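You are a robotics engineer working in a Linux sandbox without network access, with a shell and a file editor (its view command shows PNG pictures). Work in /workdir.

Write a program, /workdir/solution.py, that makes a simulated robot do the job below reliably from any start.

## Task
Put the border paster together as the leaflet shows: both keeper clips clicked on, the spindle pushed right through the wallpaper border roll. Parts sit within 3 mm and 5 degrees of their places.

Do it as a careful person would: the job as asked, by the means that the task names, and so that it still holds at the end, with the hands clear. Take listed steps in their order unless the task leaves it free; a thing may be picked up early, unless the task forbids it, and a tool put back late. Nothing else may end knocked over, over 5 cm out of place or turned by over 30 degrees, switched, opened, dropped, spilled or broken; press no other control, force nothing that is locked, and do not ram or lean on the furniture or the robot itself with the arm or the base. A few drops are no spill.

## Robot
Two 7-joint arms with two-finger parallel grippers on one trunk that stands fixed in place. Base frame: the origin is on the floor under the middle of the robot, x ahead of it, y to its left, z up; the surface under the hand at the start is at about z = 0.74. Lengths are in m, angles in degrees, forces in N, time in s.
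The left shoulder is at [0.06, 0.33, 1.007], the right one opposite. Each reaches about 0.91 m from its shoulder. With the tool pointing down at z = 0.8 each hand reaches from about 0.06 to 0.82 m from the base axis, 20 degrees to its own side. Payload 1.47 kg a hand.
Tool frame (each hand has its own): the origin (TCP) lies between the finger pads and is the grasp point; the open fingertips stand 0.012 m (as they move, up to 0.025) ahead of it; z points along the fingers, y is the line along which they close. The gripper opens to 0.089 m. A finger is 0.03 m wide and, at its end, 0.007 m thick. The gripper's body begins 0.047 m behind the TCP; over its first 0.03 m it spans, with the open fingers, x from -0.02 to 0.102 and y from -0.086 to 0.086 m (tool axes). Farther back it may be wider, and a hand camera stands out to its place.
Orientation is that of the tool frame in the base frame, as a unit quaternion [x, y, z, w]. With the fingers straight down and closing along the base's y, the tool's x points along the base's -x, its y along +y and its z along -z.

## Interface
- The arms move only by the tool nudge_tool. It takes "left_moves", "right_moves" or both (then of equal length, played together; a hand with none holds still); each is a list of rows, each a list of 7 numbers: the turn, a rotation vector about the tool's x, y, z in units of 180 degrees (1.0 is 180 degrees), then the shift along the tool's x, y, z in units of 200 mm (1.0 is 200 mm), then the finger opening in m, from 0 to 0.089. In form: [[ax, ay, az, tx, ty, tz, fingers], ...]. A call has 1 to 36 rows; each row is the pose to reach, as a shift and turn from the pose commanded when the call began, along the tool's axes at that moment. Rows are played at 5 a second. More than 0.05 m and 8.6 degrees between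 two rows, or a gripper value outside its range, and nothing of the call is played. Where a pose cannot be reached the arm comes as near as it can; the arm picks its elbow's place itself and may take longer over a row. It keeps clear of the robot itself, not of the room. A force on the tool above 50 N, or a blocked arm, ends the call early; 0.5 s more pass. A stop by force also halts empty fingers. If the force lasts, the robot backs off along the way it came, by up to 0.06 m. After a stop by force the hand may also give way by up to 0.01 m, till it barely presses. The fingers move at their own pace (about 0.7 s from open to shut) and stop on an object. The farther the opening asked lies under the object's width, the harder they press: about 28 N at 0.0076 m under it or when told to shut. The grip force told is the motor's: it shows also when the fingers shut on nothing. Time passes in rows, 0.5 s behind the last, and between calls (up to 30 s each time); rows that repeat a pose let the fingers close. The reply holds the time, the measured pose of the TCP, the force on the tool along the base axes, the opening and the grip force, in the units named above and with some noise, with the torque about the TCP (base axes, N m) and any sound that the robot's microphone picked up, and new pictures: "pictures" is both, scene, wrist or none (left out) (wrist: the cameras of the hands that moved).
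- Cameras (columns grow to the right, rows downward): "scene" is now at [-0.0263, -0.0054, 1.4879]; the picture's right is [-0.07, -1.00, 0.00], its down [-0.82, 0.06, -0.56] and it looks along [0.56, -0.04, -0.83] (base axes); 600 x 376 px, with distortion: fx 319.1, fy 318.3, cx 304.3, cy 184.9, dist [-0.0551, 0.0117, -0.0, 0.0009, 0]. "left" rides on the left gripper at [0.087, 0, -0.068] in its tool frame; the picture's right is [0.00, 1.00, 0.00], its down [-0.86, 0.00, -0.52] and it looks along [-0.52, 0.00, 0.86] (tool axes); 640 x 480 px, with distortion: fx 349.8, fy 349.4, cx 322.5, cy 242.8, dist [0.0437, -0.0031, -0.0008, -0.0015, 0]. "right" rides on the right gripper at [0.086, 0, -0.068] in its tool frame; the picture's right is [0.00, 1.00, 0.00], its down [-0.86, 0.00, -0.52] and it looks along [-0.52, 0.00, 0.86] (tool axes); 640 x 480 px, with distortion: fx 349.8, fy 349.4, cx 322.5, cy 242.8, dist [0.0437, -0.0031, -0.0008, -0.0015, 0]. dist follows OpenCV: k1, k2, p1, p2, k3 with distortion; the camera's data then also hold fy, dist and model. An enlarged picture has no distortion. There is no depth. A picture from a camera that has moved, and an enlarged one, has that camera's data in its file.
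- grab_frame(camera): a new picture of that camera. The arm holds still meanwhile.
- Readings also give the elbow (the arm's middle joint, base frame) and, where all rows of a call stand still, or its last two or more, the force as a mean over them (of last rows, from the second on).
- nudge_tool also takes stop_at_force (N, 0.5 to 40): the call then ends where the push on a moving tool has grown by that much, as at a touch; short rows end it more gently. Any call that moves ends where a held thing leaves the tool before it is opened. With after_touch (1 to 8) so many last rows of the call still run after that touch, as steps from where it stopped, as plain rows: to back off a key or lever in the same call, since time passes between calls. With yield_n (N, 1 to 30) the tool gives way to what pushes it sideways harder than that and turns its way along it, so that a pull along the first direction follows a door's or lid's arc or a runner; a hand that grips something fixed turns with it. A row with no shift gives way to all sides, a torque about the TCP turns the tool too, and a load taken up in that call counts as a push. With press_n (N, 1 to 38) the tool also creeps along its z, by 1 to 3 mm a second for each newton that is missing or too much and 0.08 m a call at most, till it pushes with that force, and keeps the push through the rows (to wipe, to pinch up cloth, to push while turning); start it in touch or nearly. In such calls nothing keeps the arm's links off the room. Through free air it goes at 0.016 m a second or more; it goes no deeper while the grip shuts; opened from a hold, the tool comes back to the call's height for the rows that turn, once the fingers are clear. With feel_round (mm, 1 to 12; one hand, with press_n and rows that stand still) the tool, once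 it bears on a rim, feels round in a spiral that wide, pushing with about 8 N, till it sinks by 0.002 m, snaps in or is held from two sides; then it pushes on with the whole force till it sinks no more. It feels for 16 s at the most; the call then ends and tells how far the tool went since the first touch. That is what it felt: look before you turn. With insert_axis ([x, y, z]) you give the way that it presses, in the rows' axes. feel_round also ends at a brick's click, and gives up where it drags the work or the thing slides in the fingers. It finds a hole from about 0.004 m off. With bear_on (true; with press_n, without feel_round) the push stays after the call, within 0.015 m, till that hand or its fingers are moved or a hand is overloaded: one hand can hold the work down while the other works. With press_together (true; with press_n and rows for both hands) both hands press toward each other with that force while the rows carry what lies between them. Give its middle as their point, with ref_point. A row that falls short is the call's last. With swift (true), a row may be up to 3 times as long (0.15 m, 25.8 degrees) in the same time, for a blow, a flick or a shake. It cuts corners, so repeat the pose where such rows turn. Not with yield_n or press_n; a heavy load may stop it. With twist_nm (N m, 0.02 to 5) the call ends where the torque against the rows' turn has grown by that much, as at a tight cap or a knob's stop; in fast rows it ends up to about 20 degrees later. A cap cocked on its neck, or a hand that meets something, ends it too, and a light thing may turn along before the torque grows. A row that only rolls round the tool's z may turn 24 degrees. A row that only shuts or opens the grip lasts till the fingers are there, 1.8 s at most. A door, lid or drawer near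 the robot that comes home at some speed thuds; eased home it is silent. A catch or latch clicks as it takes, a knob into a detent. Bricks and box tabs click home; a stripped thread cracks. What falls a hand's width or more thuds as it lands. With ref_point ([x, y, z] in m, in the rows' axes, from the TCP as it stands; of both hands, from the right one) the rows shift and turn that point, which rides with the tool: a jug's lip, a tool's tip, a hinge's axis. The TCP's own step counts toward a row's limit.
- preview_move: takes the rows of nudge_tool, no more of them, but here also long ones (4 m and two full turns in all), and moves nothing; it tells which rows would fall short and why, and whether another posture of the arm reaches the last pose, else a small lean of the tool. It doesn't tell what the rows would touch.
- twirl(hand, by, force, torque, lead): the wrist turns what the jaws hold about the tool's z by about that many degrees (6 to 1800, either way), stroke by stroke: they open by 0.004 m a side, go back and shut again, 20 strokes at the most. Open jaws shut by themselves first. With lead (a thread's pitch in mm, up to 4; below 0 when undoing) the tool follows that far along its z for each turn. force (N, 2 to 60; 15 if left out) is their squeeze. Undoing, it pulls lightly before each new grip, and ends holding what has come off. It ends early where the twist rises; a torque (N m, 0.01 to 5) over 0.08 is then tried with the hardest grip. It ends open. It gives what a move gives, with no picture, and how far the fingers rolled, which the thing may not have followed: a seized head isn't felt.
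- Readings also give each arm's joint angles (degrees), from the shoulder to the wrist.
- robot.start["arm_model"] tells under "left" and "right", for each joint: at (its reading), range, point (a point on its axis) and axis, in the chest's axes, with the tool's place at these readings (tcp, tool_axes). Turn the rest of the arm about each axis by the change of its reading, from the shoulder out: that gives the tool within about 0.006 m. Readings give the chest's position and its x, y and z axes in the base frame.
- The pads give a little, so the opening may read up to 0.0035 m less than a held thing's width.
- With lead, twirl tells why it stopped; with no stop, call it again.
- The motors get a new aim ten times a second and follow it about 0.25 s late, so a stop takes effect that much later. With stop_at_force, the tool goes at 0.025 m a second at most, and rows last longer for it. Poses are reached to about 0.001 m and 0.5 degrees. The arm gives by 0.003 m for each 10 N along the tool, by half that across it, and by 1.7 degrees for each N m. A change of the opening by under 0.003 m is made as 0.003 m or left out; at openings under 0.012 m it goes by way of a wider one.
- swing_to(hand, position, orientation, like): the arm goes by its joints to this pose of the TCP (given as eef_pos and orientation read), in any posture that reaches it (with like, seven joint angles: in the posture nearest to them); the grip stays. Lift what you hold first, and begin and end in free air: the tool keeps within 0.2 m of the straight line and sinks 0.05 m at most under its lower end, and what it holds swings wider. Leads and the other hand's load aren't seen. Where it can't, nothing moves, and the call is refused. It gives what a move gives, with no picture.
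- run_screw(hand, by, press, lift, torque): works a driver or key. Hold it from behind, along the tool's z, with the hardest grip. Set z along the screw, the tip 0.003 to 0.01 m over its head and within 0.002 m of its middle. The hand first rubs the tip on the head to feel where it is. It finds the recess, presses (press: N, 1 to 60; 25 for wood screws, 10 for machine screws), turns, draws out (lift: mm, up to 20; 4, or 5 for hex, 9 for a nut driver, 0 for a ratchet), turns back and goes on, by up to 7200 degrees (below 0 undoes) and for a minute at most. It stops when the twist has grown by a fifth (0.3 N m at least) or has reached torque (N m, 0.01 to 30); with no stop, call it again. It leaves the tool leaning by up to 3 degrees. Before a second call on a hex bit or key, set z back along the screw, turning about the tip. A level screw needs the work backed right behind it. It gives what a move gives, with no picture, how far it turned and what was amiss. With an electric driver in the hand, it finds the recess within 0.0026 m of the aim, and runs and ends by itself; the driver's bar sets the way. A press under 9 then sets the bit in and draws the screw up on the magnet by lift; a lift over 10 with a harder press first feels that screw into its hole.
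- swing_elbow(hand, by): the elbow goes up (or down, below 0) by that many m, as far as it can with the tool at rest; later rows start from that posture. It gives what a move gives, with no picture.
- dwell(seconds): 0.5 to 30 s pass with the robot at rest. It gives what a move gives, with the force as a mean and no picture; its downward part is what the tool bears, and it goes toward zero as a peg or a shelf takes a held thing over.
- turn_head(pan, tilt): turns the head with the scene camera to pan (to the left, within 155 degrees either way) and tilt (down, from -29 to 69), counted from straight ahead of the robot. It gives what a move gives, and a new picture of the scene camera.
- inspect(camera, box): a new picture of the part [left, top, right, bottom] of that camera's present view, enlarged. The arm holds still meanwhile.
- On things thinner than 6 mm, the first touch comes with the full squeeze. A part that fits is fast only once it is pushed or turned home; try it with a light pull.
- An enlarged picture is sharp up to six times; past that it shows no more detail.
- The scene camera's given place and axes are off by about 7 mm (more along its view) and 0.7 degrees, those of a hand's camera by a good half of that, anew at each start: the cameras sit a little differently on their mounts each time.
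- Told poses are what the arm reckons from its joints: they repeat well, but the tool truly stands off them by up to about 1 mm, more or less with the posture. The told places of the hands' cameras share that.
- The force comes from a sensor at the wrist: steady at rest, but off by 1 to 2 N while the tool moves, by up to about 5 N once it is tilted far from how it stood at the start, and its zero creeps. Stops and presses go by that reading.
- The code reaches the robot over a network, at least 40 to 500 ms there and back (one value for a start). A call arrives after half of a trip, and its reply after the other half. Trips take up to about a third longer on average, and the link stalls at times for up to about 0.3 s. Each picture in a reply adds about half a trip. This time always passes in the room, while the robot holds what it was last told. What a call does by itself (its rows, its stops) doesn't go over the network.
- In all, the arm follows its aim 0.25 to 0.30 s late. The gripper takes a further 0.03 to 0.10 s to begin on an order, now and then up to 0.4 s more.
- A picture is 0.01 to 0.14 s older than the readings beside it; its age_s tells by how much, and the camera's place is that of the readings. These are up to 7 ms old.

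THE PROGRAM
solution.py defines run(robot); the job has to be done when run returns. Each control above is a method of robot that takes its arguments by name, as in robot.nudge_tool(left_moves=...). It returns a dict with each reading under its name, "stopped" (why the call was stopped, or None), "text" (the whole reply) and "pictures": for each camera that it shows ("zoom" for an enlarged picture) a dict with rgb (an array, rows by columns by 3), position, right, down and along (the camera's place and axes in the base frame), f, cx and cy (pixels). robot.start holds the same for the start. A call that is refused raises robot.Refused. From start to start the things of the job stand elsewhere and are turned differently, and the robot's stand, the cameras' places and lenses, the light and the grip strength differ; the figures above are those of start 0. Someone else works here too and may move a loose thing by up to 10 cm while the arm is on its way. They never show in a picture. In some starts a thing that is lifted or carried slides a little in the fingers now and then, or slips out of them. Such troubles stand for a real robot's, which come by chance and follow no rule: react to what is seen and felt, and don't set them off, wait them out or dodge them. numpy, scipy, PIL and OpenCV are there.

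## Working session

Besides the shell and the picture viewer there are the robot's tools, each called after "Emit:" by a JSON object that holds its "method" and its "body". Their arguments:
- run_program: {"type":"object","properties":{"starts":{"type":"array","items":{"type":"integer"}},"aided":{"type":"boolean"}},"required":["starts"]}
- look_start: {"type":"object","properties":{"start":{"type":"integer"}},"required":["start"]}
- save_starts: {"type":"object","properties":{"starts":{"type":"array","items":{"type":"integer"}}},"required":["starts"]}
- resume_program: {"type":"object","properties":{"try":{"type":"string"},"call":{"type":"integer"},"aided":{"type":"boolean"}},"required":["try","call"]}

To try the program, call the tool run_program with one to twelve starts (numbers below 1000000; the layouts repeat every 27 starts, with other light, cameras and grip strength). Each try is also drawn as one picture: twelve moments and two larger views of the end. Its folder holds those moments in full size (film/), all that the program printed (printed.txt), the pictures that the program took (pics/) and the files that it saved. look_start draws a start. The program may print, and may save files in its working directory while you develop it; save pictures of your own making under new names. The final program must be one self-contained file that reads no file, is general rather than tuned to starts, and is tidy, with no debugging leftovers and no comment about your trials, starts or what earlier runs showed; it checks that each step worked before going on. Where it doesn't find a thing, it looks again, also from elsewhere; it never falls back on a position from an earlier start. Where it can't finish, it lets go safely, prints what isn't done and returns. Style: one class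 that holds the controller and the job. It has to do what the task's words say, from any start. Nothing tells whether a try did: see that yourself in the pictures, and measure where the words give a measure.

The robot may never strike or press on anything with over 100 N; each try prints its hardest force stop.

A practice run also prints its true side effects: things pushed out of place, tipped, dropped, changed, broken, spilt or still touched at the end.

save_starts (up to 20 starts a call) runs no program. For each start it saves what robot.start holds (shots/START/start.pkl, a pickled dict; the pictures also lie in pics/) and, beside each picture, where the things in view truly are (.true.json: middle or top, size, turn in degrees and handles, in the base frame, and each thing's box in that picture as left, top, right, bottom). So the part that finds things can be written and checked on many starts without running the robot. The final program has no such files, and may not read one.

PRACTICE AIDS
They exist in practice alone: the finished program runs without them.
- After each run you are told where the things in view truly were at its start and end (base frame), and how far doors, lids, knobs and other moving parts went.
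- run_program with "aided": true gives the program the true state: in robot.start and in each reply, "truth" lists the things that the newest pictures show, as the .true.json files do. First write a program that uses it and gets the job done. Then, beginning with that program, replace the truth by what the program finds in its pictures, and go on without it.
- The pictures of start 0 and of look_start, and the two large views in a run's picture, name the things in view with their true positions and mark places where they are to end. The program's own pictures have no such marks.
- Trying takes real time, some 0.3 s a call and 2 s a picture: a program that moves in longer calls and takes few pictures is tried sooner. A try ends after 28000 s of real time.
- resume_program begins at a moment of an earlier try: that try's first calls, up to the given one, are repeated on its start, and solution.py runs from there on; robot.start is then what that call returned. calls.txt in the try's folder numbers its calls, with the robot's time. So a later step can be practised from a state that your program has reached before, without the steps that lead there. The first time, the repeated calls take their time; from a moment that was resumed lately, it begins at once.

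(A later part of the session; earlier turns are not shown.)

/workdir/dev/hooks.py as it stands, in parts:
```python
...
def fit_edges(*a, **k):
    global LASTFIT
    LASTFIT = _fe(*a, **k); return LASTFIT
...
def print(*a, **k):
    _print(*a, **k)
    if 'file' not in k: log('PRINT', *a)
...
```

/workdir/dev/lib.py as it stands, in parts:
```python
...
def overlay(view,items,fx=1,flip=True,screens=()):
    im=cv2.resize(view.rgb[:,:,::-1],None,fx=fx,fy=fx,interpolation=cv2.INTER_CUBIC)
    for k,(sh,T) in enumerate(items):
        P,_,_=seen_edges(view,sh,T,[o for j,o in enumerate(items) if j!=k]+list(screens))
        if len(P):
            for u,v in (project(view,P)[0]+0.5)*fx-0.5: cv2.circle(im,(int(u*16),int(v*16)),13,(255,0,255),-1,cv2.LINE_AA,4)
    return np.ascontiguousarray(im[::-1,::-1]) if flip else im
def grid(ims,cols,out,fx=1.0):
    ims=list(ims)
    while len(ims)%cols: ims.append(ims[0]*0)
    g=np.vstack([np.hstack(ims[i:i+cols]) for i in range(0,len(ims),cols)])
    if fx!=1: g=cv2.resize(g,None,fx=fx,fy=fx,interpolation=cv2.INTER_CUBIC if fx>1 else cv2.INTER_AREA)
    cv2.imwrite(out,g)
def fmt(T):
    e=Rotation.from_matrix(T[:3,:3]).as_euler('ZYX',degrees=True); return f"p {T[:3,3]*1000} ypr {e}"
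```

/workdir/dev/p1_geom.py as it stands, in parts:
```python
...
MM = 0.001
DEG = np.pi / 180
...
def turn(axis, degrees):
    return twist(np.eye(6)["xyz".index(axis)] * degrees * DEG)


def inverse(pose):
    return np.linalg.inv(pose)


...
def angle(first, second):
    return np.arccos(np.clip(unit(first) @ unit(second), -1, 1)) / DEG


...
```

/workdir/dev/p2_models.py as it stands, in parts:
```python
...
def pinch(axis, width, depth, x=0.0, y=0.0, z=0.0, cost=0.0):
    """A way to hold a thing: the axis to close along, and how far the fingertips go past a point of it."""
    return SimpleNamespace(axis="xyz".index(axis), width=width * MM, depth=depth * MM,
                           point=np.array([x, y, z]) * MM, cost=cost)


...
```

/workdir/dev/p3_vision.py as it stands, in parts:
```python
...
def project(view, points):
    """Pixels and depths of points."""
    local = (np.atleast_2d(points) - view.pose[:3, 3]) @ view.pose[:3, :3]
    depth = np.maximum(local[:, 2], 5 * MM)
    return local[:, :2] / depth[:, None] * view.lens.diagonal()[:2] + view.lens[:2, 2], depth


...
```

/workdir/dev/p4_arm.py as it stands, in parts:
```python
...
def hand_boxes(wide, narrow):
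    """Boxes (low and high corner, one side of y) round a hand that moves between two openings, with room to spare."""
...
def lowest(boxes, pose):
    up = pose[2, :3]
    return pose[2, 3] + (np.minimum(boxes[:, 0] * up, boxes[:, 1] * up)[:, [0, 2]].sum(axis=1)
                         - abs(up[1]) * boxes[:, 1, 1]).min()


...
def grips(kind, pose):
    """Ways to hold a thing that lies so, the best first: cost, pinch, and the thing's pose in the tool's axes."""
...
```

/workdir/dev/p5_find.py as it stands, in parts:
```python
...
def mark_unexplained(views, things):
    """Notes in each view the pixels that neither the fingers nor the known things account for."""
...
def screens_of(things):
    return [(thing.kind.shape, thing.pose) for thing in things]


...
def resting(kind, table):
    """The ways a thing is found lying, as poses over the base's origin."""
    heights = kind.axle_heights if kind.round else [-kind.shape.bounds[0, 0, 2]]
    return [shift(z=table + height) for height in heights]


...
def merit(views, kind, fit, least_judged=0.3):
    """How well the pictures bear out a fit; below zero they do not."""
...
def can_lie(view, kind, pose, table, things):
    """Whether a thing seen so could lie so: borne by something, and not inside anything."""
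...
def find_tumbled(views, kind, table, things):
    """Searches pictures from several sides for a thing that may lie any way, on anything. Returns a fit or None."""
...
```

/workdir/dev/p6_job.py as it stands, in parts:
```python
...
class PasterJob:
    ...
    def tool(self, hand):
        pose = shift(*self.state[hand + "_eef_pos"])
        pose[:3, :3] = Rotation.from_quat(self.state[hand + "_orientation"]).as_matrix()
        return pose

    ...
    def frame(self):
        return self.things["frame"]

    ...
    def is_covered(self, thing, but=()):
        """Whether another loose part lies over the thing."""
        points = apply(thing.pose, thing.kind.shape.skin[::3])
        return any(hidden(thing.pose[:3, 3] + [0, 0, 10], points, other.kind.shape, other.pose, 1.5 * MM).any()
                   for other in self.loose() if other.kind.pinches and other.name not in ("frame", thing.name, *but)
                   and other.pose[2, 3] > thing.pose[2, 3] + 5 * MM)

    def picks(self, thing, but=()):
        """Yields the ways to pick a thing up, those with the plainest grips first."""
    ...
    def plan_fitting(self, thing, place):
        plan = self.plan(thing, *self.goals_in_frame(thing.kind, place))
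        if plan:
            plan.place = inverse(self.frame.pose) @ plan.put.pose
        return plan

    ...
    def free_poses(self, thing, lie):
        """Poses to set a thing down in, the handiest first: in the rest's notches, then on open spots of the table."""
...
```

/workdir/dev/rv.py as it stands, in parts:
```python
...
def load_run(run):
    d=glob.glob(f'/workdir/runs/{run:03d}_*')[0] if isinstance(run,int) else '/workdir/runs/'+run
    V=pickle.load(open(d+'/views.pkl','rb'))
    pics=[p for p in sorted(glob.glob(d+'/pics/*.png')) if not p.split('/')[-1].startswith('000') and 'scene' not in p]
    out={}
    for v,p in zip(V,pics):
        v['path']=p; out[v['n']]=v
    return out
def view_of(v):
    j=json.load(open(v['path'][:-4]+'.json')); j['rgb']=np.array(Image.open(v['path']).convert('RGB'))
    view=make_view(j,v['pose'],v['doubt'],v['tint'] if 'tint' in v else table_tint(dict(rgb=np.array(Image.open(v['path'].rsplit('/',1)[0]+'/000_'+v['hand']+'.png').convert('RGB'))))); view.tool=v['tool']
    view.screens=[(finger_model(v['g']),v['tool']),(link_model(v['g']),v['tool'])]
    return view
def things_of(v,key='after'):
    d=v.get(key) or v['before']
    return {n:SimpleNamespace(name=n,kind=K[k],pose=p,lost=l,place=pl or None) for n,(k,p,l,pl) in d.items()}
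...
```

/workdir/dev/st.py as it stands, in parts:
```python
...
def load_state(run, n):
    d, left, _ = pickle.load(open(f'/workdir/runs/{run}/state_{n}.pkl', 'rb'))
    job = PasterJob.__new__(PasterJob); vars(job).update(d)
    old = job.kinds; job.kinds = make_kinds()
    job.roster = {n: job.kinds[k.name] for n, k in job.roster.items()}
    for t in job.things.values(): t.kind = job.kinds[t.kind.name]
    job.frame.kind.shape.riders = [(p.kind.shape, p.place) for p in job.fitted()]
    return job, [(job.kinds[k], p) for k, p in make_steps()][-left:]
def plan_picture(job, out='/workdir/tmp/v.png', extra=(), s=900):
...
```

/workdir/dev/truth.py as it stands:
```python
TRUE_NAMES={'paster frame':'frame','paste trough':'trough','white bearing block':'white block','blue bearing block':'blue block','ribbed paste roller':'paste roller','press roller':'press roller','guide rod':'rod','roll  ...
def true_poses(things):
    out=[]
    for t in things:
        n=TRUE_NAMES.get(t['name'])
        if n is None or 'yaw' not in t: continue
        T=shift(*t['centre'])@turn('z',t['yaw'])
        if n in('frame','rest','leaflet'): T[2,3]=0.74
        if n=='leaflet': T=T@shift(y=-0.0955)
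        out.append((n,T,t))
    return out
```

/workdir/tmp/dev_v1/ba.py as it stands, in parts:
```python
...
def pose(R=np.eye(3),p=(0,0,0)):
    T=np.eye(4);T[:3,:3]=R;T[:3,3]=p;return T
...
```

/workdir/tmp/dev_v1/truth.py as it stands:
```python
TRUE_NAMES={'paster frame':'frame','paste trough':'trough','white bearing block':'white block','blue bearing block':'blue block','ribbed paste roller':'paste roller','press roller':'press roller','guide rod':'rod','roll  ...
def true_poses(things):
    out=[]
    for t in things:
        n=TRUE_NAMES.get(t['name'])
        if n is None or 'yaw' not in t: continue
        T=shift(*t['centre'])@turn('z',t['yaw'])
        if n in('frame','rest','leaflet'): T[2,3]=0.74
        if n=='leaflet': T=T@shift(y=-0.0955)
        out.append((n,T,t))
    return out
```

```bash
cd /workdir && cat dev/hooks.py dev/drop.py dev/st.py dev/lg.sh dev/sub.py; cat dev/rv.py; cat tmp/ft.py
```

```text
# ================= development hooks =================
import pickle, time, traceback
np.set_printoptions(precision=2, suppress=True, linewidth=220)
LOG = open('log.txt', 'w'); VIEWS = []; JOB = None
def log(*a):
    print(f"[{JOB.state['time']:.0f}]" if JOB else '', *a, file=LOG, flush=True)
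def err6(A, B):
    e = untwist(inverse(A) @ B); return np.r_[e[3:] / MM, e[:3] / DEG].round(1).tolist()
class Spy:
    def __init__(s, robot): s.r = robot; s.start = robot.start; s.Refused = robot.Refused; s.n = 0; s.truth = robot.start.get('truth'); s.snap = True
    def __getattr__(s, name):
        def call(**k):
            try: r = getattr(s.r, name)(**k)
            except s.r.Refused as e: log('   REFUSED', name, str(e)[:200]); raise
            s.n += 1
            if r.get('truth'): s.truth = r['truth']
            h = k.get('hand') or ('left' if 'left_moves' in k else 'right')
            if r.get('stopped') and 'as much as was asked' not in r['stopped'] and 'feel_round' not in k: log(f'   #{s.n} stop', r['stopped'][:90], r[h + '_contact_force'])
            for l in r['text'].split('\n'):
                if 'sound' in l or 'heard' in l or 'microphone' in l: log(f'   #{s.n}', l[:120])
            return r
        return call
def wrap(name, before=None, after=None):
    f = getattr(PasterJob, name)
    def g(self, *a, **k):
        if before: before(self, *a, **k)
        r = f(self, *a, **k)
        if after: after(self, r, *a, **k)
        return r
    setattr(PasterJob, name, g)
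def a_look(self, v, hand, *a, **k):
    v.n = self.robot.n
    VIEWS.append(dict(n=v.n, hand=hand, pose=v.pose, tool=v.tool, doubt=v.doubt, tint=v.tint, g=self.opening(hand), table=self.table, truth=self.robot.truth, held=self.held and (self.held.name, self.held.grip.copy()),
                      before={n: (t.kind.name, t.pose.copy(), t.lost, t.place is not None) for n, t in self.things.items()}))
def note(self):
    if VIEWS: VIEWS[-1]['after'] = {n: (t.kind.name, t.pose.copy(), t.lost, t.place is not None) for n, t in self.things.items()}
wrap('look', after=a_look)
def terr(self, t):
    tr = self.robot.truth
    if not tr: return ''
    c = [T for n, T, _ in true_poses(tr if isinstance(tr, list) else tr['things']) if n == t.kind.name]
    if not c: return '?'
    T = min(c, key=lambda T: np.linalg.norm((T - t.pose)[:3, 3])); return ((t.pose - T)[:3, 3] / MM).round().astype(int).tolist()
def b_dis(s, views, names, earlier=()): s.known = {n: t for n, t in s.things.items() if not t.lost}
def a_dis(s, r, views, names, earlier=()):
    note(s); new = [f"{n}{terr(s, t)}" for n, t in s.things.items() if not t.lost and s.known.get(n) is not t]
    un = [n for n in s.unfound() if n in names and n not in ('pot', 'leaflet')]
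    if new: log(f'  #{s.robot.n} discover', 'new', *new, 'unfound', un)
wrap('discover', before=b_dis, after=a_dis)
def a_obs(s, r, v, wanted=None, earlier=()):
    b = VIEWS[-1]['before']
    moved = [f"{n}{np.linalg.norm((b[n][1] - t.pose)[:3, 3]) * 1000:.0f}" for n, t in s.things.items() if n in b and np.linalg.norm((b[n][1] - t.pose)[:3, 3]) > 0.004]
    e = terr(s, s.things[wanted]) if wanted in s.things else ''
    if moved or e == '?' or (e and max(map(abs, e)) > 1): log(f'  #{v.n} observe', wanted, e, 'moved', *moved)
wrap('observe', after=a_obs)
wrap('calibrate', after=lambda s, r, h: log('mount', h, err6(CAMERA_MOUNT, s.mounts[h]), 'table', round(s.table, 4), 'frame', s.frame.pose[:3, 3] / MM, round(heading(s.frame.pose[:, 0]), 2), terr(s, s.frame)))
wrap('fit_part', before=lambda s, t, p: log('STEP', t.name, f'#{s.robot.n}'))
wrap('set_aside', before=lambda s, t, p: log('ASIDE', t.name, f'#{s.robot.n}', (p[:3, 3] / MM).round(), round(heading(p[:, 0]))))
wrap('choose_drag', after=lambda s, r, st: log('DRAG', f'#{s.robot.n}', r[0].point / MM, err6(np.eye(4), r[1][-1])))
wrap('drag_frame', after=lambda s, r, st: log('  dragged', s.frame.pose[:3, 3] / MM, round(heading(s.frame.pose[:, 0]), 2), terr(s, s.frame)))
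wrap('search', before=lambda s, n: n in s.unfound() and log('SEARCH', n, f'#{s.robot.n}'))
def a_take(s, p, *a):
    z = p.pick.tool[:3, 2]; log(f'  took {p.hand} cost {getattr(p, "cost", 0):.1f} tilt {angle(z, np.array([0, 0, -1.])):.0f} gaps {p.pick.gap*1000:.0f}/{p.put.gap*1000 if hasattr(p, "put") else 0:.0f} g {s.opening(p.hand)*1000:.1f} F {s.state[p.hand+"_grip_force"]} q {p.pick.joints.round().astype(int).tolist()}')
wrap('take', after=a_take)
def lag(s, hand): return ((s.tool(hand) - s.aims[hand])[:3, 3] @ s.frame.pose[:3, :3] / MM).round(1).tolist()
def a_round(s, r, hand, force): log(f'   #{s.robot.n} ROUND', [l[-32:] for l in s.state['text'].split('\n') if 'first touch' in l], (s.state['stopped'] or '')[30:80])
wrap('feel_round', after=a_round)
wrap('press_till_snap', after=lambda s, r, h: log(f'   #{s.robot.n} press', r, s.state[h + '_contact_force'], 'lag', lag(s, h)))
wrap('ease', after=lambda s, r, h: log(f'   #{s.robot.n} eased', s.state[h + '_contact_force']))
_play = PasterJob.play
def play(s, hand, poses, **o):
    r = _play(s, hand, poses, **o)
    if s.held and s.held.name == 'frame': log(f'   #{s.robot.n} dragplay', len(poses), s.state[hand + '_contact_force'], s.state[hand + '_ft_torque'], 'lag', err6(s.aims[hand], s.tool(hand)))
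    return r
PasterJob.play = play
def snapshot(s, steps):
    d = {k: v for k, v in vars(s).items() if k not in ('robot', 'state', 'known')}
    d['things'] = {n: SimpleNamespace(**{**vars(t), 'kind': SimpleNamespace(name=t.kind.name), 'view': SimpleNamespace(**{**vars(t.view), 'layers': {}, 'free': None})}) for n, t in s.things.items()}
    d['kinds'] = None; d['roster'] = {n: SimpleNamespace(name=k.name) for n, k in s.roster.items()}
    if SNAP: pickle.dump((d, len(steps), [h for h in HANDS if s.mounts[h] is CAMERA_MOUNT]), open(f'state_{s.robot.n}.pkl', 'wb'))
SNAP = True
wrap('advance', before=lambda s, st: any(np.allclose(t.place[:3, 3], st[0][1][:3, 3]) for t in s.fitted()) or snapshot(s, st))
RESUME = None
def resumed(robot):
    d, n, _ = pickle.load(open(RESUME, 'rb')); job = PasterJob.__new__(PasterJob); vars(job).update(d)
    job.robot, job.state, job.kinds = robot, robot.start, make_kinds()
    job.roster = {k: job.kinds[v.name] for k, v in job.roster.items()}
    for t in job.things.values(): t.kind = job.kinds[t.kind.name]
    job.frame.kind.shape.riders = [(p.kind.shape, p.place) for p in job.fitted()]
    job.left = [(job.kinds[name], place) for name, place in make_steps()][-n:]
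    return job
def a_feel(s, r, hand, *a, **k):
    if s.state['stopped'] or r > 0.002: log(f'   #{s.robot.n} feel', k.get('force', 6), 'stop' if s.state['stopped'] else 'ran', f'short {r * 1000:.1f}', s.state[hand + '_contact_force'])
wrap('feel_to', after=a_feel)
_fh = fit_held
def fit_held(view, kind, grip, things, *a):
    f = _fh(view, kind, grip, things, *a); e = err6(view.tool @ shift(z=0.01), f.pose @ inverse(grip) @ shift(z=0.01))
    JOB.lastheld = f"#{view.n} held {f.share:.2f}/{f.count} slid {[e[0], e[2], e[4]]}"; return f
wrap('measure_held', after=lambda s, r: note(s))
def b_mf(s, v): s.f0 = s.frame.pose.copy()
def a_mf(s, r, v):
    note(s); h = s.held; e = err6(s.f0, s.frame.pose)
    if h: log(' ', s.lastheld, *(['frame', e] if max(map(abs, e)) > 0.6 else []), 'off', err6(s.frame.pose @ h.place, s.things[h.name].pose) if hasattr(h, 'place') else '', 'lag', lag(s, h.hand))
wrap('measure_frame', before=b_mf, after=a_mf)
_fe = fit_edges
def fit_edges(*a, **k):
    global LASTFIT
    LASTFIT = _fe(*a, **k); return LASTFIT
wrap('is_seen_at', after=lambda s, r, t, p, v: log(f'  #{s.robot.n}', 'fitted' if r else 'NOTSEEN', f'{LASTFIT.share:.2f}/{LASTFIT.count}', err6(s.frame.pose @ p, LASTFIT.pose), 'true', terr(s, t)))
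_ft = find_tumbled
def find_tumbled(views, kind, *a):
    t0 = time.process_time(); f = _ft(views, kind, *a); tr = [(t['centre'], t['yaw'], t.get('tilt')) for n, T, t in true_poses(JOB.robot.truth or []) if n == kind.name]
    log(f'  #{JOB.robot.n} TUMBLED', kind.name, f and f'{f.pose[:3, 3].round(3).tolist()} yaw {heading(f.pose[:, 0]):.0f} tilt {angle(f.pose[:3, 2], np.array([0, 0, 1.])):.0f} slope {f.pose[2, 0]:.2f} {f.share:.2f}/{f.count}', 'true', tr, f'{time.process_time() - t0:.0f}s')
    return f
_print = print
def print(*a, **k):
    _print(*a, **k)
    if 'file' not in k: log('PRINT', *a)
def run(robot):
    global JOB
    JOB = resumed(Spy(robot)) if RESUME else PasterJob(Spy(robot)); t0 = time.process_time()
    try: MAIN(JOB)
    except Exception: log(traceback.format_exc()); _print('CRASH')
    import resource; log('END cpu', round(time.process_time() - t0), 'MB', resource.getrusage(0).ru_maxrss // 1024)
    pickle.dump([{k: x for k, x in v.items() if k != 'view'} for v in VIEWS], open('views.pkl', 'wb'))
MAIN = lambda job: job.finish(job.work(job.left)) if RESUME else job.run()
def watch(s, v):
    tr = s.robot.truth
    if not tr or v.doubt != SHARP: return
    for n, T, t in true_poses(tr):
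        c = [x for x in s.things.values() if x.kind.name == n]
        if len(c) == s.kinds[n].count and n != 'leaflet' and not (s.held and s.things[s.held.name].kind.name == n):
            d = min(np.linalg.norm((x.pose - T)[:3, 3]) for x in c)
            key = (n, tuple((T[:3, 3] * 100).round()))
            if d > 0.012 and key not in SEEN: SEEN.add(key); log(f'  #{v.n} TRUTH', n, f'is {d * 1000:.0f} off, at', t['centre'], t['yaw'], t.get('tilt'))
SEEN = set()
wrap('look', after=lambda s, v, h: watch(s, v))
# test harness: drops parts on the way
RNG = None; DROPPED = set(); P_DROP = 0.4; FAILS = []
_hover = PasterJob.hover
def hover(s, plan, out=0.0):
    global RNG
    RNG = RNG or np.random.default_rng(int(abs(s.robot.start['left_eef_pos'][0] * 1e4 + s.robot.start['right_eef_pos'][1] * 1e5)))
    if plan.name not in DROPPED:
        DROPPED.add(plan.name)
        if RNG.random() < P_DROP:
            corners = apply(plan.place, s.things[plan.name].kind.shape.corners)
            high = max(s.things[plan.name].kind.lead + 0.012, 0.115 - corners[:, 2].min())
            goal = s.held_at(plan.place, high, out); start = raised(s.aims[plan.hand], goal[2, 3] - s.aims[plan.hand][2, 3])
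            way = between(start, goal, 0.004); share = RNG.choice([RNG.uniform(0.1, 0.7), RNG.uniform(0.75, 1)])
            s.travel(plan.hand, way[int(share * (len(way) - 1))], plan.pick.joints)
            log('DROP', plan.name, f'#{s.robot.n}', round(share, 2))
            s.robot.nudge_tool(**{plan.hand + '_moves': [[0] * 6 + [min(0.089, plan.pinch.width + 0.012)]] * 4})
            s.set_opening(plan.hand, max(0, plan.pinch.width - 0.012))
    return _hover(s, plan, out)
PasterJob.hover = hover
_attempt = PasterJob.attempt
def attempt(s, action, *a):
    r = _attempt(s, action, *a)
    if action.__name__ in ('advance', 'g') and a:
        FAILS.append(r is None) if not r else FAILS.clear()
        if sum(FAILS) > 4: raise KeyError('gave up')
    return r
PasterJob.attempt = attempt
_search = PasterJob.search
def search(s, name):
    r = _search(s, name)
    if not r: raise KeyError('gave up searching ' + name)
    return r
PasterJob.search = search
# load a saved state into a job without robot
exec(open('/workdir/dev/lib.py').read()); exec(open('/workdir/dev/p6_job.py').read())
def load_state(run, n):
    d, left, _ = pickle.load(open(f'/workdir/runs/{run}/state_{n}.pkl', 'rb'))
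    job = PasterJob.__new__(PasterJob); vars(job).update(d)
    old = job.kinds; job.kinds = make_kinds()
    job.roster = {n: job.kinds[k.name] for n, k in job.roster.items()}
    for t in job.things.values(): t.kind = job.kinds[t.kind.name]
    job.frame.kind.shape.riders = [(p.kind.shape, p.place) for p in job.fitted()]
    return job, [(job.kinds[k], p) for k, p in make_steps()][-left:]
def plan_picture(job, out='/workdir/tmp/v.png', extra=(), s=900):
    im = np.full((int(0.95 * s), int(1.4 * s), 3), 255, np.uint8)
    px = lambda p: np.c_[(0.7 - p[:, 1]) * s, (1.0 - p[:, 0]) * s]
    for t in list(job.things.values()) + list(extra):
        for so in t.kind.shape.solids: cv2.polylines(im, [cv2.convexHull(px(apply(t.pose, so)).astype(np.int32))], True, (0, 0, 255) if t.lost else (0, 0, 0), 1)
        cv2.putText(im, t.name, tuple(px(t.pose[None, :3, 3])[0].astype(int).tolist()), 0, 0.4, (200, 0, 0))
    for a in job.arms.values(): cv2.circle(im, tuple(px(a.points[:1])[0].astype(int).tolist()), 6, (0, 150, 0), -1)
    g = np.array([(x, y) for x in np.arange(0, 1, .02) for y in np.arange(-.7, .7, .02)])
    for p in g:
        if job.worktop is not None and job.on_worktop(p[None]): cv2.circle(im, tuple(px(p[None])[0].astype(int).tolist()), 1, (180, 180, 180), -1)
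    cv2.imwrite(out, im)
#!/bin/bash
# lg.sh RUN [from-pattern [lines]] : log, shortened
f=/workdir/runs/$1/log.txt
if [ -n "$2" ]; then grep -m1 -A${3:-40} -- "$2" $f | cut -c1-190; else grep -E "PRINT|TRUTH|TUMBLED|DROP|ASIDE|DRAG|drag|SEARCH|END|REFUSED|Error|stop stopped" $f | cut -c1-170; fi
def sub(p,*pairs):
    p='/workdir/dev/'+p; s=open(p).read()
    for a,b in zip(pairs[::2],pairs[1::2]):
        assert s.count(a)==1,(p,a,s.count(a))
        s=s.replace(a,b)
    open(p,'w').write(s)
def swap(p,start,end,new):
    p='/workdir/dev/'+p; s=open(p).read(); assert s.count(start)==1,(start,s.count(start))
    a=s.index(start); b=s.index(end,a) if end else len(s)
    open(p,'w').write(s[:a]+new+s[b:])
# helpers to reload a run's views
exec(open('/workdir/dev/lib.py').read())
import glob
from PIL import Image
exec(open('/workdir/dev/truth.py').read())
K=make_kinds()
def load_run(run):
    d=glob.glob(f'/workdir/runs/{run:03d}_*')[0] if isinstance(run,int) else '/workdir/runs/'+run
    V=pickle.load(open(d+'/views.pkl','rb'))
    pics=[p for p in sorted(glob.glob(d+'/pics/*.png')) if not p.split('/')[-1].startswith('000') and 'scene' not in p]
    out={}
    for v,p in zip(V,pics):
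        v['path']=p; out[v['n']]=v
    return out
def view_of(v):
    j=json.load(open(v['path'][:-4]+'.json')); j['rgb']=np.array(Image.open(v['path']).convert('RGB'))
    view=make_view(j,v['pose'],v['doubt'],v['tint'] if 'tint' in v else table_tint(dict(rgb=np.array(Image.open(v['path'].rsplit('/',1)[0]+'/000_'+v['hand']+'.png').convert('RGB'))))); view.tool=v['tool']
    view.screens=[(finger_model(v['g']),v['tool']),(link_model(v['g']),v['tool'])]
    return view
def things_of(v,key='after'):
    d=v.get(key) or v['before']
    return {n:SimpleNamespace(name=n,kind=K[k],pose=p,lost=l,place=pl or None) for n,(k,p,l,pl) in d.items()}
def draw(v,key='after',fx=1.0,flip=False):
    return overlay(view_of(v),[(t.kind.shape,t.pose) for t in things_of(v,key).values() if not t.lost and t.name!='leaflet'],fx,flip)
if __name__=='__main__' and len(sys.argv)>2 and sys.argv[0].endswith('/rv.py'):
    V=load_run(int(sys.argv[1]) if sys.argv[1].isdigit() else sys.argv[1]); ims=[]
    for a in sys.argv[2:]:
        raw=a.endswith('r'); v=V[int(a.rstrip('r'))]
        im=view_of(v).rgb[:,:,::-1].copy() if raw else draw(v)
        cv2.putText(im,a,(5,20),0,0.6,(0,255,255),2); ims.append(im)
    grid(ims,min(2,len(ims)) if len(ims)<=4 else 3,'/workdir/tmp/v.png',1.0 if len(ims)<=4 else 0.8)
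exec(open('/workdir/dev/rv.py').read().split("if __name__")[0])
run,name=sys.argv[1:3]; V=load_run(run); ns=list(map(int,sys.argv[3:]))
views=[view_of(V[n]) for n in ns]; v=V[ns[-1]]; th=things_of(v); kind=th[name].kind
oth=[x for k,x in th.items() if k!=name and not x.lost]
mark_unexplained(views,oth); t0=time.time()
f=find_tumbled(views,kind,v['table'],oth); print(time.time()-t0, f and (fmt(f.pose),f.share))
print([t for k,T,t in true_poses(v['truth']) if k==kind.name])
ims=[overlay(w,[(kind.shape,f.pose)] if f else [],1,False,screens_of(oth)) for w in views[:4]]
grid(ims,2,'/workdir/tmp/v.png',0.8)
for flip in (turn('x',0),turn('x',180)):
    g=fit_edges(views,kind.shape,f.pose@flip,[3*DEG]*3+[2*MM]*3,2*MM,screens_of(oth)); print(g.share,g.count)
for flip in (turn('x',0),turn('x',180)): print(relief(views,kind.shape,f.pose@flip,oth))
```

```bash
cd /workdir && for r in 97 94 96; do echo "== $r"; dev/lg.sh 020_start$r | tail -22; ls runs/020_start$r | grep state | tr '\n' ' '; done
```

```text
== 97
[205] DROP white block 1 #89 0.45
[209] PRINT Setback: the white block 1 slipped out of the fingers.
[209] SEARCH frame #91
[213]   #94 TRUTH white block is 26 off, at [0.458, -0.121, 0.749] -84.0 90
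[213] SEARCH white block 1 #94
[228]   #101 TUMBLED white block [0.457, -0.122, 0.749] yaw 136 tilt 89 slope 1.00 0.86/937 true [([0.458, -0.121, 0.749], -84.0, 90), ([0.577, 0.02, 0.788], -78.0, 0)] 4
[228] PRINT Setback: found no way to take the white block.
[228] SEARCH frame #101
[239] PRINT Setback: found no way to take the white block.
[239] SEARCH frame #103
[244] PRINT Setback: found no way to take the white block.
[244] SEARCH frame #105
[249] PRINT Setback: found no way to take the white block.
    if sum(FAILS) > 4: raise KeyError('gave up')
KeyError: 'gave up'
[249] END cpu 246 MB 441
state_101.pkl state_103.pkl state_105.pkl state_38.pkl state_58.pkl state_78.pkl state_91.pkl == 94
[145] DROP white block 2 #68 0.36
[148] PRINT Setback: the white block 2 slipped out of the fingers.
[148] SEARCH frame #70
[152] SEARCH white block 2 #73
[178]   #81 TUMBLED white block [0.396, 0.155, 0.752] yaw 143 tilt 179 slope 0.01 0.81/782 true [([0.396, 0.155, 0.752], -37.0, 0), ([0.317, -0.081, 0.752], 20.0, 0)] 5s
[218] PRINT Setback: found no way to take the white block.
[218] SEARCH frame #99
[228] SEARCH white block 2 #103
[233] PRINT Setback: found no way to take the white block.
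[233] SEARCH frame #105
[246] SEARCH white block 2 #107
[250] PRINT Setback: found no way to take the white block.
[250] SEARCH frame #109
[264] SEARCH white block 2 #111
[269] PRINT Setback: found no way to take the white block.
[269] SEARCH frame #113
[282] SEARCH white block 2 #115
[286] PRINT Setback: found no way to take the white block.
    if sum(FAILS) > 4: raise KeyError('gave up')
KeyError: 'gave up'
[286] END cpu 260 MB 435
state_105.pkl state_109.pkl state_113.pkl state_38.pkl state_58.pkl state_70.pkl state_99.pkl == 96
[525]   #143 TUMBLED white block None true [([0.584, -0.167, 0.752], 40.0, 0), ([0.461, -0.002, 0.757], 119.0, 90)] 8s
[539]   #146 TUMBLED white block None true [([0.584, -0.167, 0.752], 40.0, 0), ([0.461, -0.002, 0.757], 119.0, 90)] 7s
[550]   #148 TUMBLED white block None true [([0.584, -0.167, 0.752], 40.0, 0), ([0.461, -0.002, 0.757], 119.0, 90)] 7s
[561]   #150 TUMBLED white block None true [([0.584, -0.167, 0.752], 40.0, 0), ([0.461, -0.002, 0.757], 119.0, 90)] 7s
[572]   #152 TUMBLED white block None true [([0.584, -0.167, 0.752], 40.0, 0), ([0.461, -0.002, 0.757], 119.0, 90)] 7s
[583]   #154 TUMBLED white block None true [([0.584, -0.167, 0.752], 40.0, 0), ([0.461, -0.002, 0.757], 119.0, 90)] 7s
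[604] PRINT Setback: found no way to take the white block.
[604] SEARCH frame #157
[620] SEARCH white block 1 #159
[640]   #166 TUMBLED white block None true [([0.584, -0.167, 0.752], 40.0, 0), ([0.461, -0.002, 0.757], 119.0, 90)] 4s
[649]   #168 TUMBLED white block None true [([0.584, -0.167, 0.752], 40.0, 0), ([0.461, -0.002, 0.757], 119.0, 90)] 6s
[662]   #170 TUMBLED white block None true [([0.584, -0.167, 0.752], 40.0, 0), ([0.461, -0.002, 0.757], 119.0, 90)] 6s
[674]   #172 TUMBLED white block None true [([0.584, -0.167, 0.752], 40.0, 0), ([0.461, -0.002, 0.757], 119.0, 90)] 6s
[687]   #175 TUMBLED white block None true [([0.584, -0.167, 0.752], 40.0, 0), ([0.461, -0.002, 0.757], 119.0, 90)] 6s
[697]   #177 TUMBLED white block None true [([0.584, -0.167, 0.752], 40.0, 0), ([0.461, -0.002, 0.757], 119.0, 90)] 7s
[709]   #179 TUMBLED white block None true [([0.584, -0.167, 0.752], 40.0, 0), ([0.461, -0.002, 0.757], 119.0, 90)] 7s
[719]   #181 TUMBLED white block None true [([0.584, -0.167, 0.752], 40.0, 0), ([0.461, -0.002, 0.757], 119.0, 90)] 7s
[730]   #183 TUMBLED white block None true [([0.584, -0.167, 0.752], 40.0, 0), ([0.461, -0.002, 0.757], 119.0, 90)] 6s
[748] PRINT Setback: found no way to take the white block.
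    if sum(FAILS) > 4: raise KeyError('gave up')
KeyError: 'gave up'
[748] END cpu 628 MB 523
state_128.pkl state_157.pkl state_38.pkl state_57.pkl state_69.pkl state_99.pkl 
```

```bash
cd /workdir && cat dev/lib.py | head -40; cat > tmp/a97.py <<'E'
exec(open('/workdir/dev/st.py').read())
job,steps=load_state('020_start97',101)
job.state={}
for t in job.things.values(): print(t.name,t.pose[:3,3].round(3),t.lost,t.has_fallen,t.place is not None)
t=job.things['white block 1']; print(t.pose.round(3)); t.lost=False; job.frame.lost=False
plan_picture(job)
print(steps[0][0].name, steps[0][1][:3,3])
print('covered',job.is_covered(t))
g=grips(t.kind,t.pose); print(len(g))
P=list(job.picks(t)); print(len(P))
for p in P[:10]: print(p.hand,p.cost,p.pinch.axis,angle(p.pick.tool[:3,2],np.array([0,0,-1.])))
E
python3 tmp/a97.py
```

```text
import pickle,time,sys,json
exec(''.join(open(f'/workdir/dev/{n}.py').read() for n in ('p1_geom','p2_models','p3_vision','p4_arm','p5_find')))
np.set_printoptions(precision=2,suppress=True,linewidth=200)
def overlay(view,items,fx=1,flip=True,screens=()):
    im=cv2.resize(view.rgb[:,:,::-1],None,fx=fx,fy=fx,interpolation=cv2.INTER_CUBIC)
    for k,(sh,T) in enumerate(items):
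        P,_,_=seen_edges(view,sh,T,[o for j,o in enumerate(items) if j!=k]+list(screens))
        if len(P):
            for u,v in (project(view,P)[0]+0.5)*fx-0.5: cv2.circle(im,(int(u*16),int(v*16)),13,(255,0,255),-1,cv2.LINE_AA,4)
    return np.ascontiguousarray(im[::-1,::-1]) if flip else im
def grid(ims,cols,out,fx=1.0):
    ims=list(ims)
    while len(ims)%cols: ims.append(ims[0]*0)
    g=np.vstack([np.hstack(ims[i:i+cols]) for i in range(0,len(ims),cols)])
    if fx!=1: g=cv2.resize(g,None,fx=fx,fy=fx,interpolation=cv2.INTER_CUBIC if fx>1 else cv2.INTER_AREA)
    cv2.imwrite(out,g)
def fmt(T):
    e=Rotation.from_matrix(T[:3,:3]).as_euler('ZYX',degrees=True); return f"p {T[:3,3]*1000} ypr {e}"
frame [0.53 0.09 0.74] True False False
leaflet [0.67 0.17 0.74] False False False
rest [0.47 0.35 0.74] False False False
wiper [ 0.75 -0.15  0.75] False False False
roll [ 0.49 -0.33  0.77] False False False
clip 1 [ 0.53 -0.25  0.75] False False False
white block 1 [ 0.46 -0.12  0.75] True False False
press roller [0.45 0.34 0.77] False False False
spindle [0.57 0.37 0.77] False False False
blue block 1 [ 0.43 -0.27  0.76] False False False
trough [0.56 0.1  0.76] False False True
pot [ 0.44 -0.46  0.76] False False False
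paste roller [0.38 0.32 0.77] False False False
clip 2 [ 0.35 -0.21  0.75] False False False
white block 2 [0.58 0.02 0.79] False False True
rod [0.55 0.4  0.75] False False False
blue block 2 [0.32 0.11 0.76] False False False
[[-0.01 -0.99  0.11  0.46]
 [ 0.01 -0.11 -0.99 -0.12]
 [ 1.   -0.01  0.01  0.75]
 [ 0.    0.    0.    1.  ]]
white block [ 0.08 -0.03  0.05]
covered False
96
126
left 0.058739956477516495 1 1.055638424660321
right 0.058739956477516495 1 1.055638424660321
left 0.058739956477516495 1 1.055638424660321
right 0.058739956477516495 1 1.055638424660321
left 0.07095836076341439 2 1.055638424660321
right 0.07095836076341439 2 1.055638424660321
left 0.07095836076341439 2 1.055638424660321
right 0.07095836076341439 2 1.055638424660321
left 0.7254066231441831 1 1.055638424660321
right 0.7254066231441831 1 1.055638424660321
```

View /workdir/tmp/v.png

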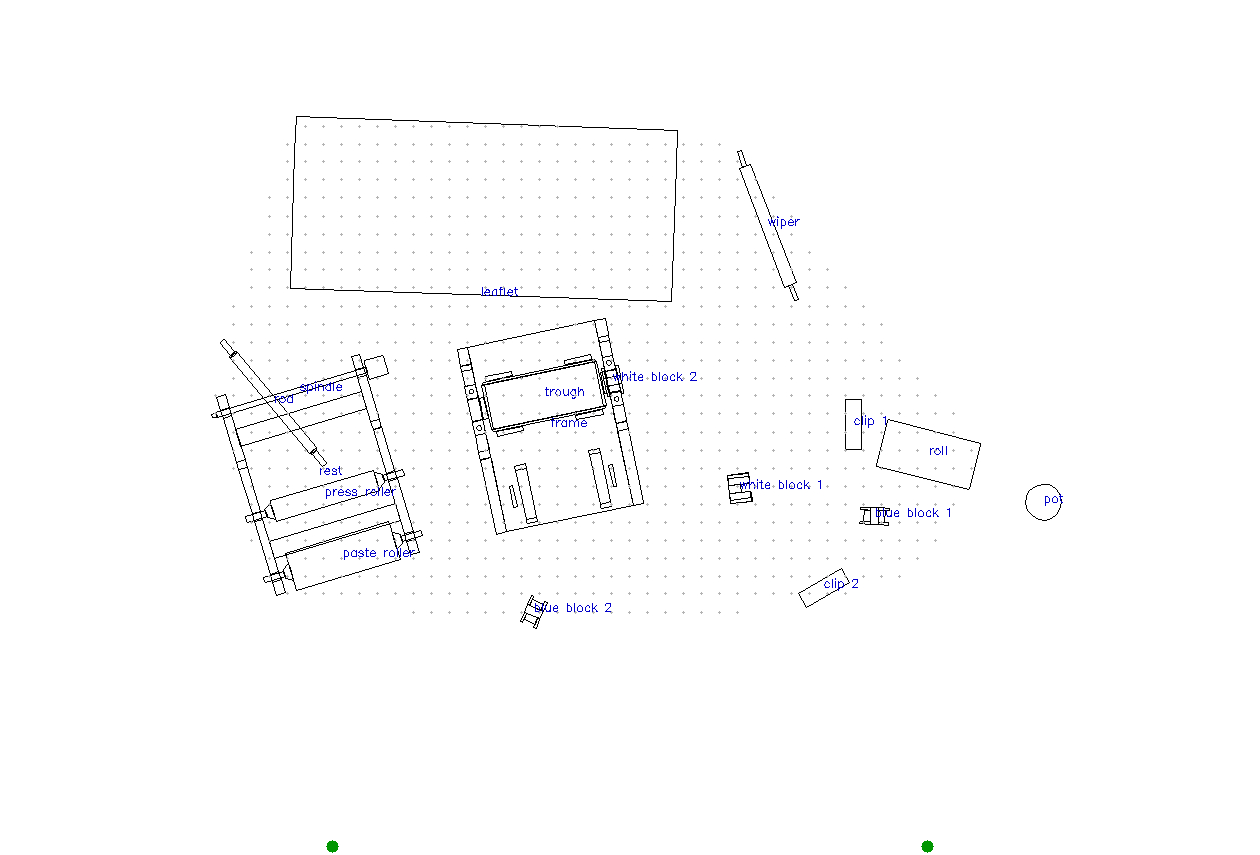

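```bash
cd /workdir && cat >> tmp/a97.py <<'E'
kind,place=steps[0]
print('fit',job.plan_fitting(t,place))
lie=resting(t.kind,job.table)[0]
F=job.free_poses(t,lie); print(len(F))
for cost,pinch,grip in g:
    if pinch.axis!=1: continue
    b=hand_boxes(pinch.width+0.005,pinch.width)
    tp=t.pose@inverse(grip); tq=F[0]@inverse(grip)
    print(round(cost,1),round(angle(tp[:3,2],np.array([0,0,-1.]))),round((lowest(b,tp)-job.table)*1000,1),round(angle(tq[:3,2],np.array([0,0,-1.]))),round((lowest(b,tq)-job.table)*1000,1), (tp[:3,0]).round(2))
E
python3 tmp/a97.py | tail -52
```

```text
left 0.7254066231441831 1 1.055638424660321
right 0.7254066231441831 1 1.055638424660321
fit None
24
0.1 1 2.4 90 -50.2 [ 0.11 -0.99  0.01]
0.1 1 2.4 90 -94.2 [-0.11  0.99 -0.01]
0.7 1 4.4 90 -50.2 [ 0.11 -0.99  0.01]
0.7 1 4.4 90 -94.2 [-0.11  0.99 -0.01]
1.2 16 2.3 105 -135.9 [ 0.1  -0.96  0.27]
1.2 14 2.6 75 -25.5 [ 0.11 -0.96 -0.25]
1.2 14 2.6 75 -72.1 [-0.11  0.96  0.25]
1.2 16 2.3 105 -124.3 [-0.1   0.96 -0.27]
1.4 1 6.4 90 -50.2 [ 0.11 -0.99  0.01]
1.4 1 6.4 90 -94.2 [-0.11  0.99 -0.01]
1.9 16 4.3 105 -135.9 [ 0.1  -0.96  0.27]
1.9 14 4.6 75 -25.5 [ 0.11 -0.96 -0.25]
1.9 14 4.6 75 -72.1 [-0.11  0.96  0.25]
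1.9 16 4.3 105 -124.3 [-0.1   0.96 -0.27]
2.4 31 2.4 120 -211.5 [ 0.09 -0.85  0.51]
2.4 29 2.5 60 -10.1 [ 0.1  -0.87 -0.49]
2.4 29 2.5 60 -44.4 [-0.1   0.87  0.49]
2.4 31 2.4 120 -201.1 [-0.09  0.85 -0.51]
2.5 16 6.3 105 -135.9 [ 0.1  -0.96  0.27]
2.5 14 6.6 75 -25.5 [ 0.11 -0.96 -0.25]
2.5 14 6.6 75 -72.1 [-0.11  0.96  0.25]
2.5 16 6.3 105 -124.3 [-0.1   0.96 -0.27]
3.0 31 4.4 120 -211.5 [ 0.09 -0.85  0.51]
3.0 29 4.5 60 -10.1 [ 0.1  -0.87 -0.49]
3.0 29 4.5 60 -44.4 [-0.1   0.87  0.49]
3.0 31 4.4 120 -201.1 [-0.09  0.85 -0.51]
3.5 46 2.5 135 -271.9 [ 0.07 -0.69  0.72]
3.5 44 2.5 45 -11.0 [ 0.09 -0.71 -0.7 ]
3.5 44 2.5 45 -12.8 [-0.09  0.71  0.7 ]
3.5 46 -0.9 135 -263.5 [-0.07  0.69 -0.72]
3.7 31 6.4 120 -211.5 [ 0.09 -0.85  0.51]
3.7 29 6.5 60 -10.1 [ 0.1  -0.87 -0.49]
3.7 29 6.5 60 -44.4 [-0.1   0.87  0.49]
3.7 31 6.4 120 -201.1 [-0.09  0.85 -0.51]
4.2 46 4.5 135 -271.9 [ 0.07 -0.69  0.72]
4.2 44 4.5 45 -11.0 [ 0.09 -0.71 -0.7 ]
4.2 44 4.5 45 -12.8 [-0.09  0.71  0.7 ]
4.2 46 1.1 135 -263.5 [-0.07  0.69 -0.72]
4.7 61 2.8 150 -313.0 [ 0.04 -0.49  0.87]
4.7 59 2.6 30 -10.4 [-0.07  0.51  0.86]
4.9 46 6.5 135 -271.9 [ 0.07 -0.69  0.72]
4.9 44 6.5 45 -11.0 [ 0.09 -0.71 -0.7 ]
4.9 44 6.5 45 -12.8 [-0.09  0.71  0.7 ]
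4.9 46 3.1 135 -263.5 [-0.07  0.69 -0.72]
5.3 61 4.8 150 -313.0 [ 0.04 -0.49  0.87]
5.3 59 4.6 30 -10.4 [-0.07  0.51  0.86]
6.0 61 6.8 150 -313.0 [ 0.04 -0.49  0.87]
6.0 59 6.6 30 -10.4 [-0.07  0.51  0.86]
```

```bash
cd /workdir && dev/lg.sh 020_start94 "DROP" 16; cat > tmp/ft.py <<'E'
exec(open('/workdir/dev/rv.py').read().split("if __name__")[0])
run,name=sys.argv[1:3]; V=load_run(run); ns=list(map(int,sys.argv[3:]))
if len(ns)==2: ns=[n for n in V if ns[0]<=n<=ns[1]]
print(ns)
views=[view_of(V[n]) for n in ns]; v=V[ns[-1]]; th=things_of(v); kind=th[name].kind
oth=[x for k,x in th.items() if k!=name and not x.lost]
mark_unexplained(views,oth); t0=time.time()
_bf=best_fit
def best_fit(views,*a,**k):
    f=_bf(views,*a,**k); print('  cand',fmt(f.pose),round(f.share,2),f.count,round(merit(views,kind,f),2),can_lie(views[0],kind,f.pose,v['table'],oth)); return f
f=find_tumbled(views,kind,v['table'],oth); print(time.time()-t0, f and (fmt(f.pose),f.share))
print([(t['centre'],t['yaw'],t.get('tilt')) for k,T,t in true_poses(v['truth']) if k==kind.name])
c=f.pose[:3,3] if f else min([T[:3,3] for k,T,t in true_poses(v['truth']) if k==kind.name],key=lambda p:np.linalg.norm(p-th[name].pose[:3,3]))
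ims=[]
for w in views[:4]:
    u=project(w,c)[0][0]; r=max(60,int(1.6*kind.shape.radius*w.lens[0,0]/project(w,c)[1][0]))
    for items in ([],[(kind.shape,f.pose)] if f else []):
        im=overlay(w,items,2,False,screens_of(oth)); ims.append(cv2.resize(cv2.getRectSubPix(im,(4*r,4*r),tuple((2*u).tolist())),(320,320)))
grid(ims,4,'/workdir/tmp/v.png',1)
if f:
  for flip in (turn('x',0),turn('x',180)):
    g=fit_edges(views,kind.shape,f.pose@flip,[3*DEG]*3+[2*MM]*3,2*MM,screens_of(oth)); print(g.share,g.count)
E
python3 tmp/ft.py 020_start94 'white block 2' 75 81
```

```text
[145] DROP white block 2 #68 0.36
[145]    #69 heard: thud
[148] PRINT Setback: the white block 2 slipped out of the fingers.
[148] SEARCH frame #70
[152] SEARCH white block 2 #73
[159]   #76 observe white block 2 [0, 0, -12] moved
[167]   #78 observe white block 2 [0, 0, -12] moved
[178]   #81 observe white block 2 [0, 0, -12] moved
[178]   #81 TUMBLED white block [0.396, 0.155, 0.752] yaw 143 tilt 179 slope 0.01 0.81/782 true [([0.396, 0.155, 0.752], -37.0, 0), ([0.317, -0.081, 0.752], 20.0, 0)] 5s
[178] STEP white block 1 #81
[199]   took left cost 2.0 tilt 15 gaps 24/8 g 18.8 F 24.4 q [59, 16, 0, 138, 14, 11, -25]
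[206]   #92 held 0.83/236 slid [-0.4, 1.2, 1.3] frame [-0.7, -0.0, -0.0, 0.1, 0.0, 0.2] off [-0.1, -0.7, 77.8, -1.2, -0.2, -0.3] lag [-0.3, -0.0, -0.0]
[214]    #94 feel 6 ran short 2.5 [-0.7, 0.5, 4.0]
[214]   #95 held 0.80/88 slid [-0.1, 0.2, -0.1] off [-0.0, -0.4, 0.2, -0.3, -0.1, -0.3] lag [0.4, 0.9, 2.2]
[218]   #99 fitted 0.88/182 [0.2, -0.1, -0.2, -0.1, -0.4, -0.3] true [0, 0, 0]
[218] PRINT Setback: found no way to take the white block.
[218] SEARCH frame #99
[76, 78, 81]
  cand p [397.13 154.08 756.8 ] ypr [ 93.47  74.29 -48.62] 0.44 1003 0.12 True
  cand p [395.85 155.01 758.84] ypr [143.5   -8.28 -18.28] 0.45 1028 0.1 True
  cand p [396.31 155.39 751.85] ypr [143.27  -0.67 179.91] 0.81 782 0.4 True
  cand p [395.53 154.93 760.39] ypr [-37.35  10.32 -69.37] 0.39 911 -0.0 True
6.0642170906066895 ('p [396.31 155.39 751.85] ypr [143.27  -0.67 179.91]', np.float64(0.8069271288914011))
[([0.396, 0.155, 0.752], -37.0, 0), ([0.317, -0.081, 0.752], 20.0, 0)]
0.8196541074669116 772
0.7960698231923384 987
```

View /workdir/tmp/v.png

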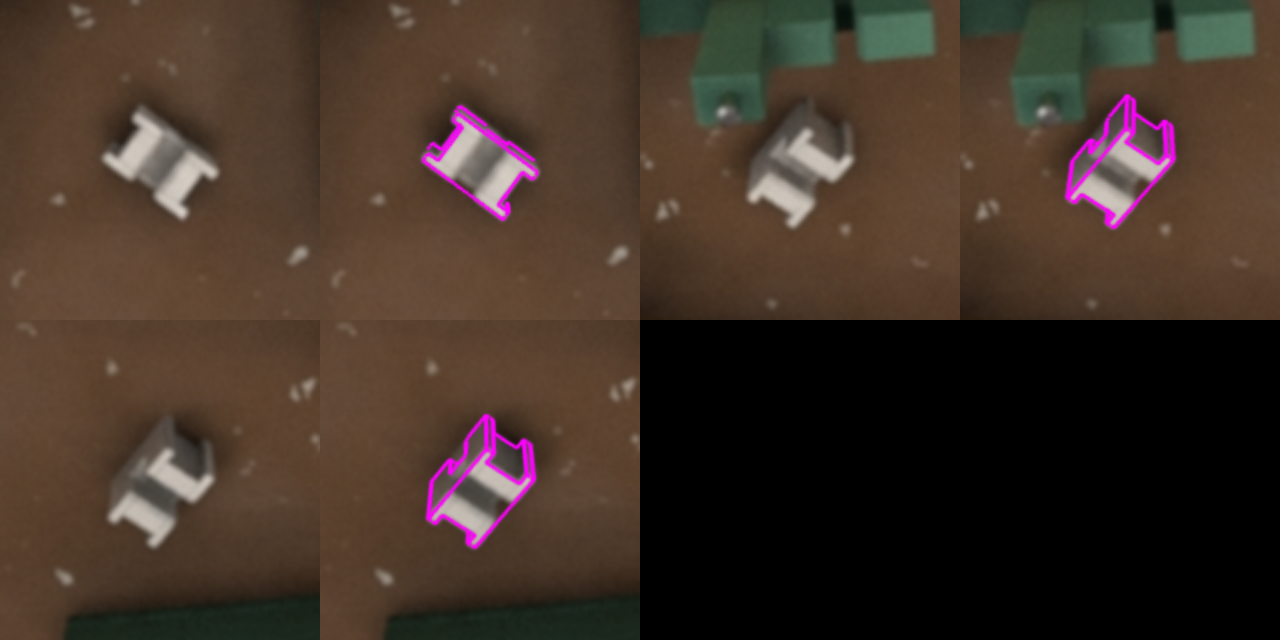

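```bash
cd /workdir && dev/lg.sh 020_start96 "DROP" 24; python3 tmp/ft.py 020_start96 'white block 1' 73 83
```

```text
[160] DROP white block 1 #67 0.87
[164] PRINT Setback: the white block 1 slipped out of the fingers.
[164] SEARCH frame #69
[171]   #73 TRUTH white block is 59 off, at [0.461, -0.002, 0.757] 119.0 90
[171] SEARCH white block 1 #73
[174]   #75 observe white block 1 [25, -51, -18] moved
[178]   #77 observe white block 1 [25, -51, -18] moved
[184]   #80 observe white block 1 [25, -51, -18] moved
[184]   #80 TUMBLED white block None true [([0.584, -0.167, 0.752], 40.0, 0), ([0.461, -0.002, 0.757], 119.0, 90)] 5s
[193]   #82 observe white block 1 [25, -51, -18] moved
[193]   #82 TUMBLED white block None true [([0.584, -0.167, 0.752], 40.0, 0), ([0.461, -0.002, 0.757], 119.0, 90)] 7s
[203]   #84 observe white block 1 [25, -51, -18] moved
[203]   #84 TUMBLED white block None true [([0.584, -0.167, 0.752], 40.0, 0), ([0.461, -0.002, 0.757], 119.0, 90)] 7s
[213]   #86 observe white block 1 [25, -51, -18] moved
[213]   #86 TUMBLED white block None true [([0.584, -0.167, 0.752], 40.0, 0), ([0.461, -0.002, 0.757], 119.0, 90)] 7s
[224]   #88 observe white block 1 [25, -51, -18] moved
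[224]   #88 TUMBLED white block None true [([0.584, -0.167, 0.752], 40.0, 0), ([0.461, -0.002, 0.757], 119.0, 90)] 7s
[235]   #90 observe white block 1 [25, -51, -18] moved
[235]   #90 TUMBLED white block None true [([0.584, -0.167, 0.752], 40.0, 0), ([0.461, -0.002, 0.757], 119.0, 90)] 7s
[246]   #92 observe white block 1 [25, -51, -18] moved
[246]   #92 TUMBLED white block None true [([0.584, -0.167, 0.752], 40.0, 0), ([0.461, -0.002, 0.757], 119.0, 90)] 7s
[257]   #94 observe white block 1 [25, -51, -18] moved
[257]   #94 TUMBLED white block None true [([0.584, -0.167, 0.752], 40.0, 0), ([0.461, -0.002, 0.757], 119.0, 90)] 7s
[268]   #96 discover new rod[0, 1, -1] unfound ['white block 1']
[268]   #96 observe white block 1 [25, -51, -18] moved
[73, 75, 77, 80, 82]
  cand p [463.57  -3.92 770.75] ypr [ 140.62   61.01 -154.63] 0.45 1139 -0.2 True
  cand p [463.53  -3.77 770.92] ypr [109.71 -34.92  14.96] 0.39 1459 -0.23 True
  cand p [463.61  -3.52 771.87] ypr [ 110.52  -32.71 -165.47] 0.38 1175 -0.25 True
  cand p [463.54  -4.42 769.58] ypr [137.08  56.3   21.96] 0.35 1370 -0.27 True
8.262475967407227 None
[([0.584, -0.167, 0.752], 40.0, 0), ([0.461, -0.002, 0.757], 119.0, 90)]
```

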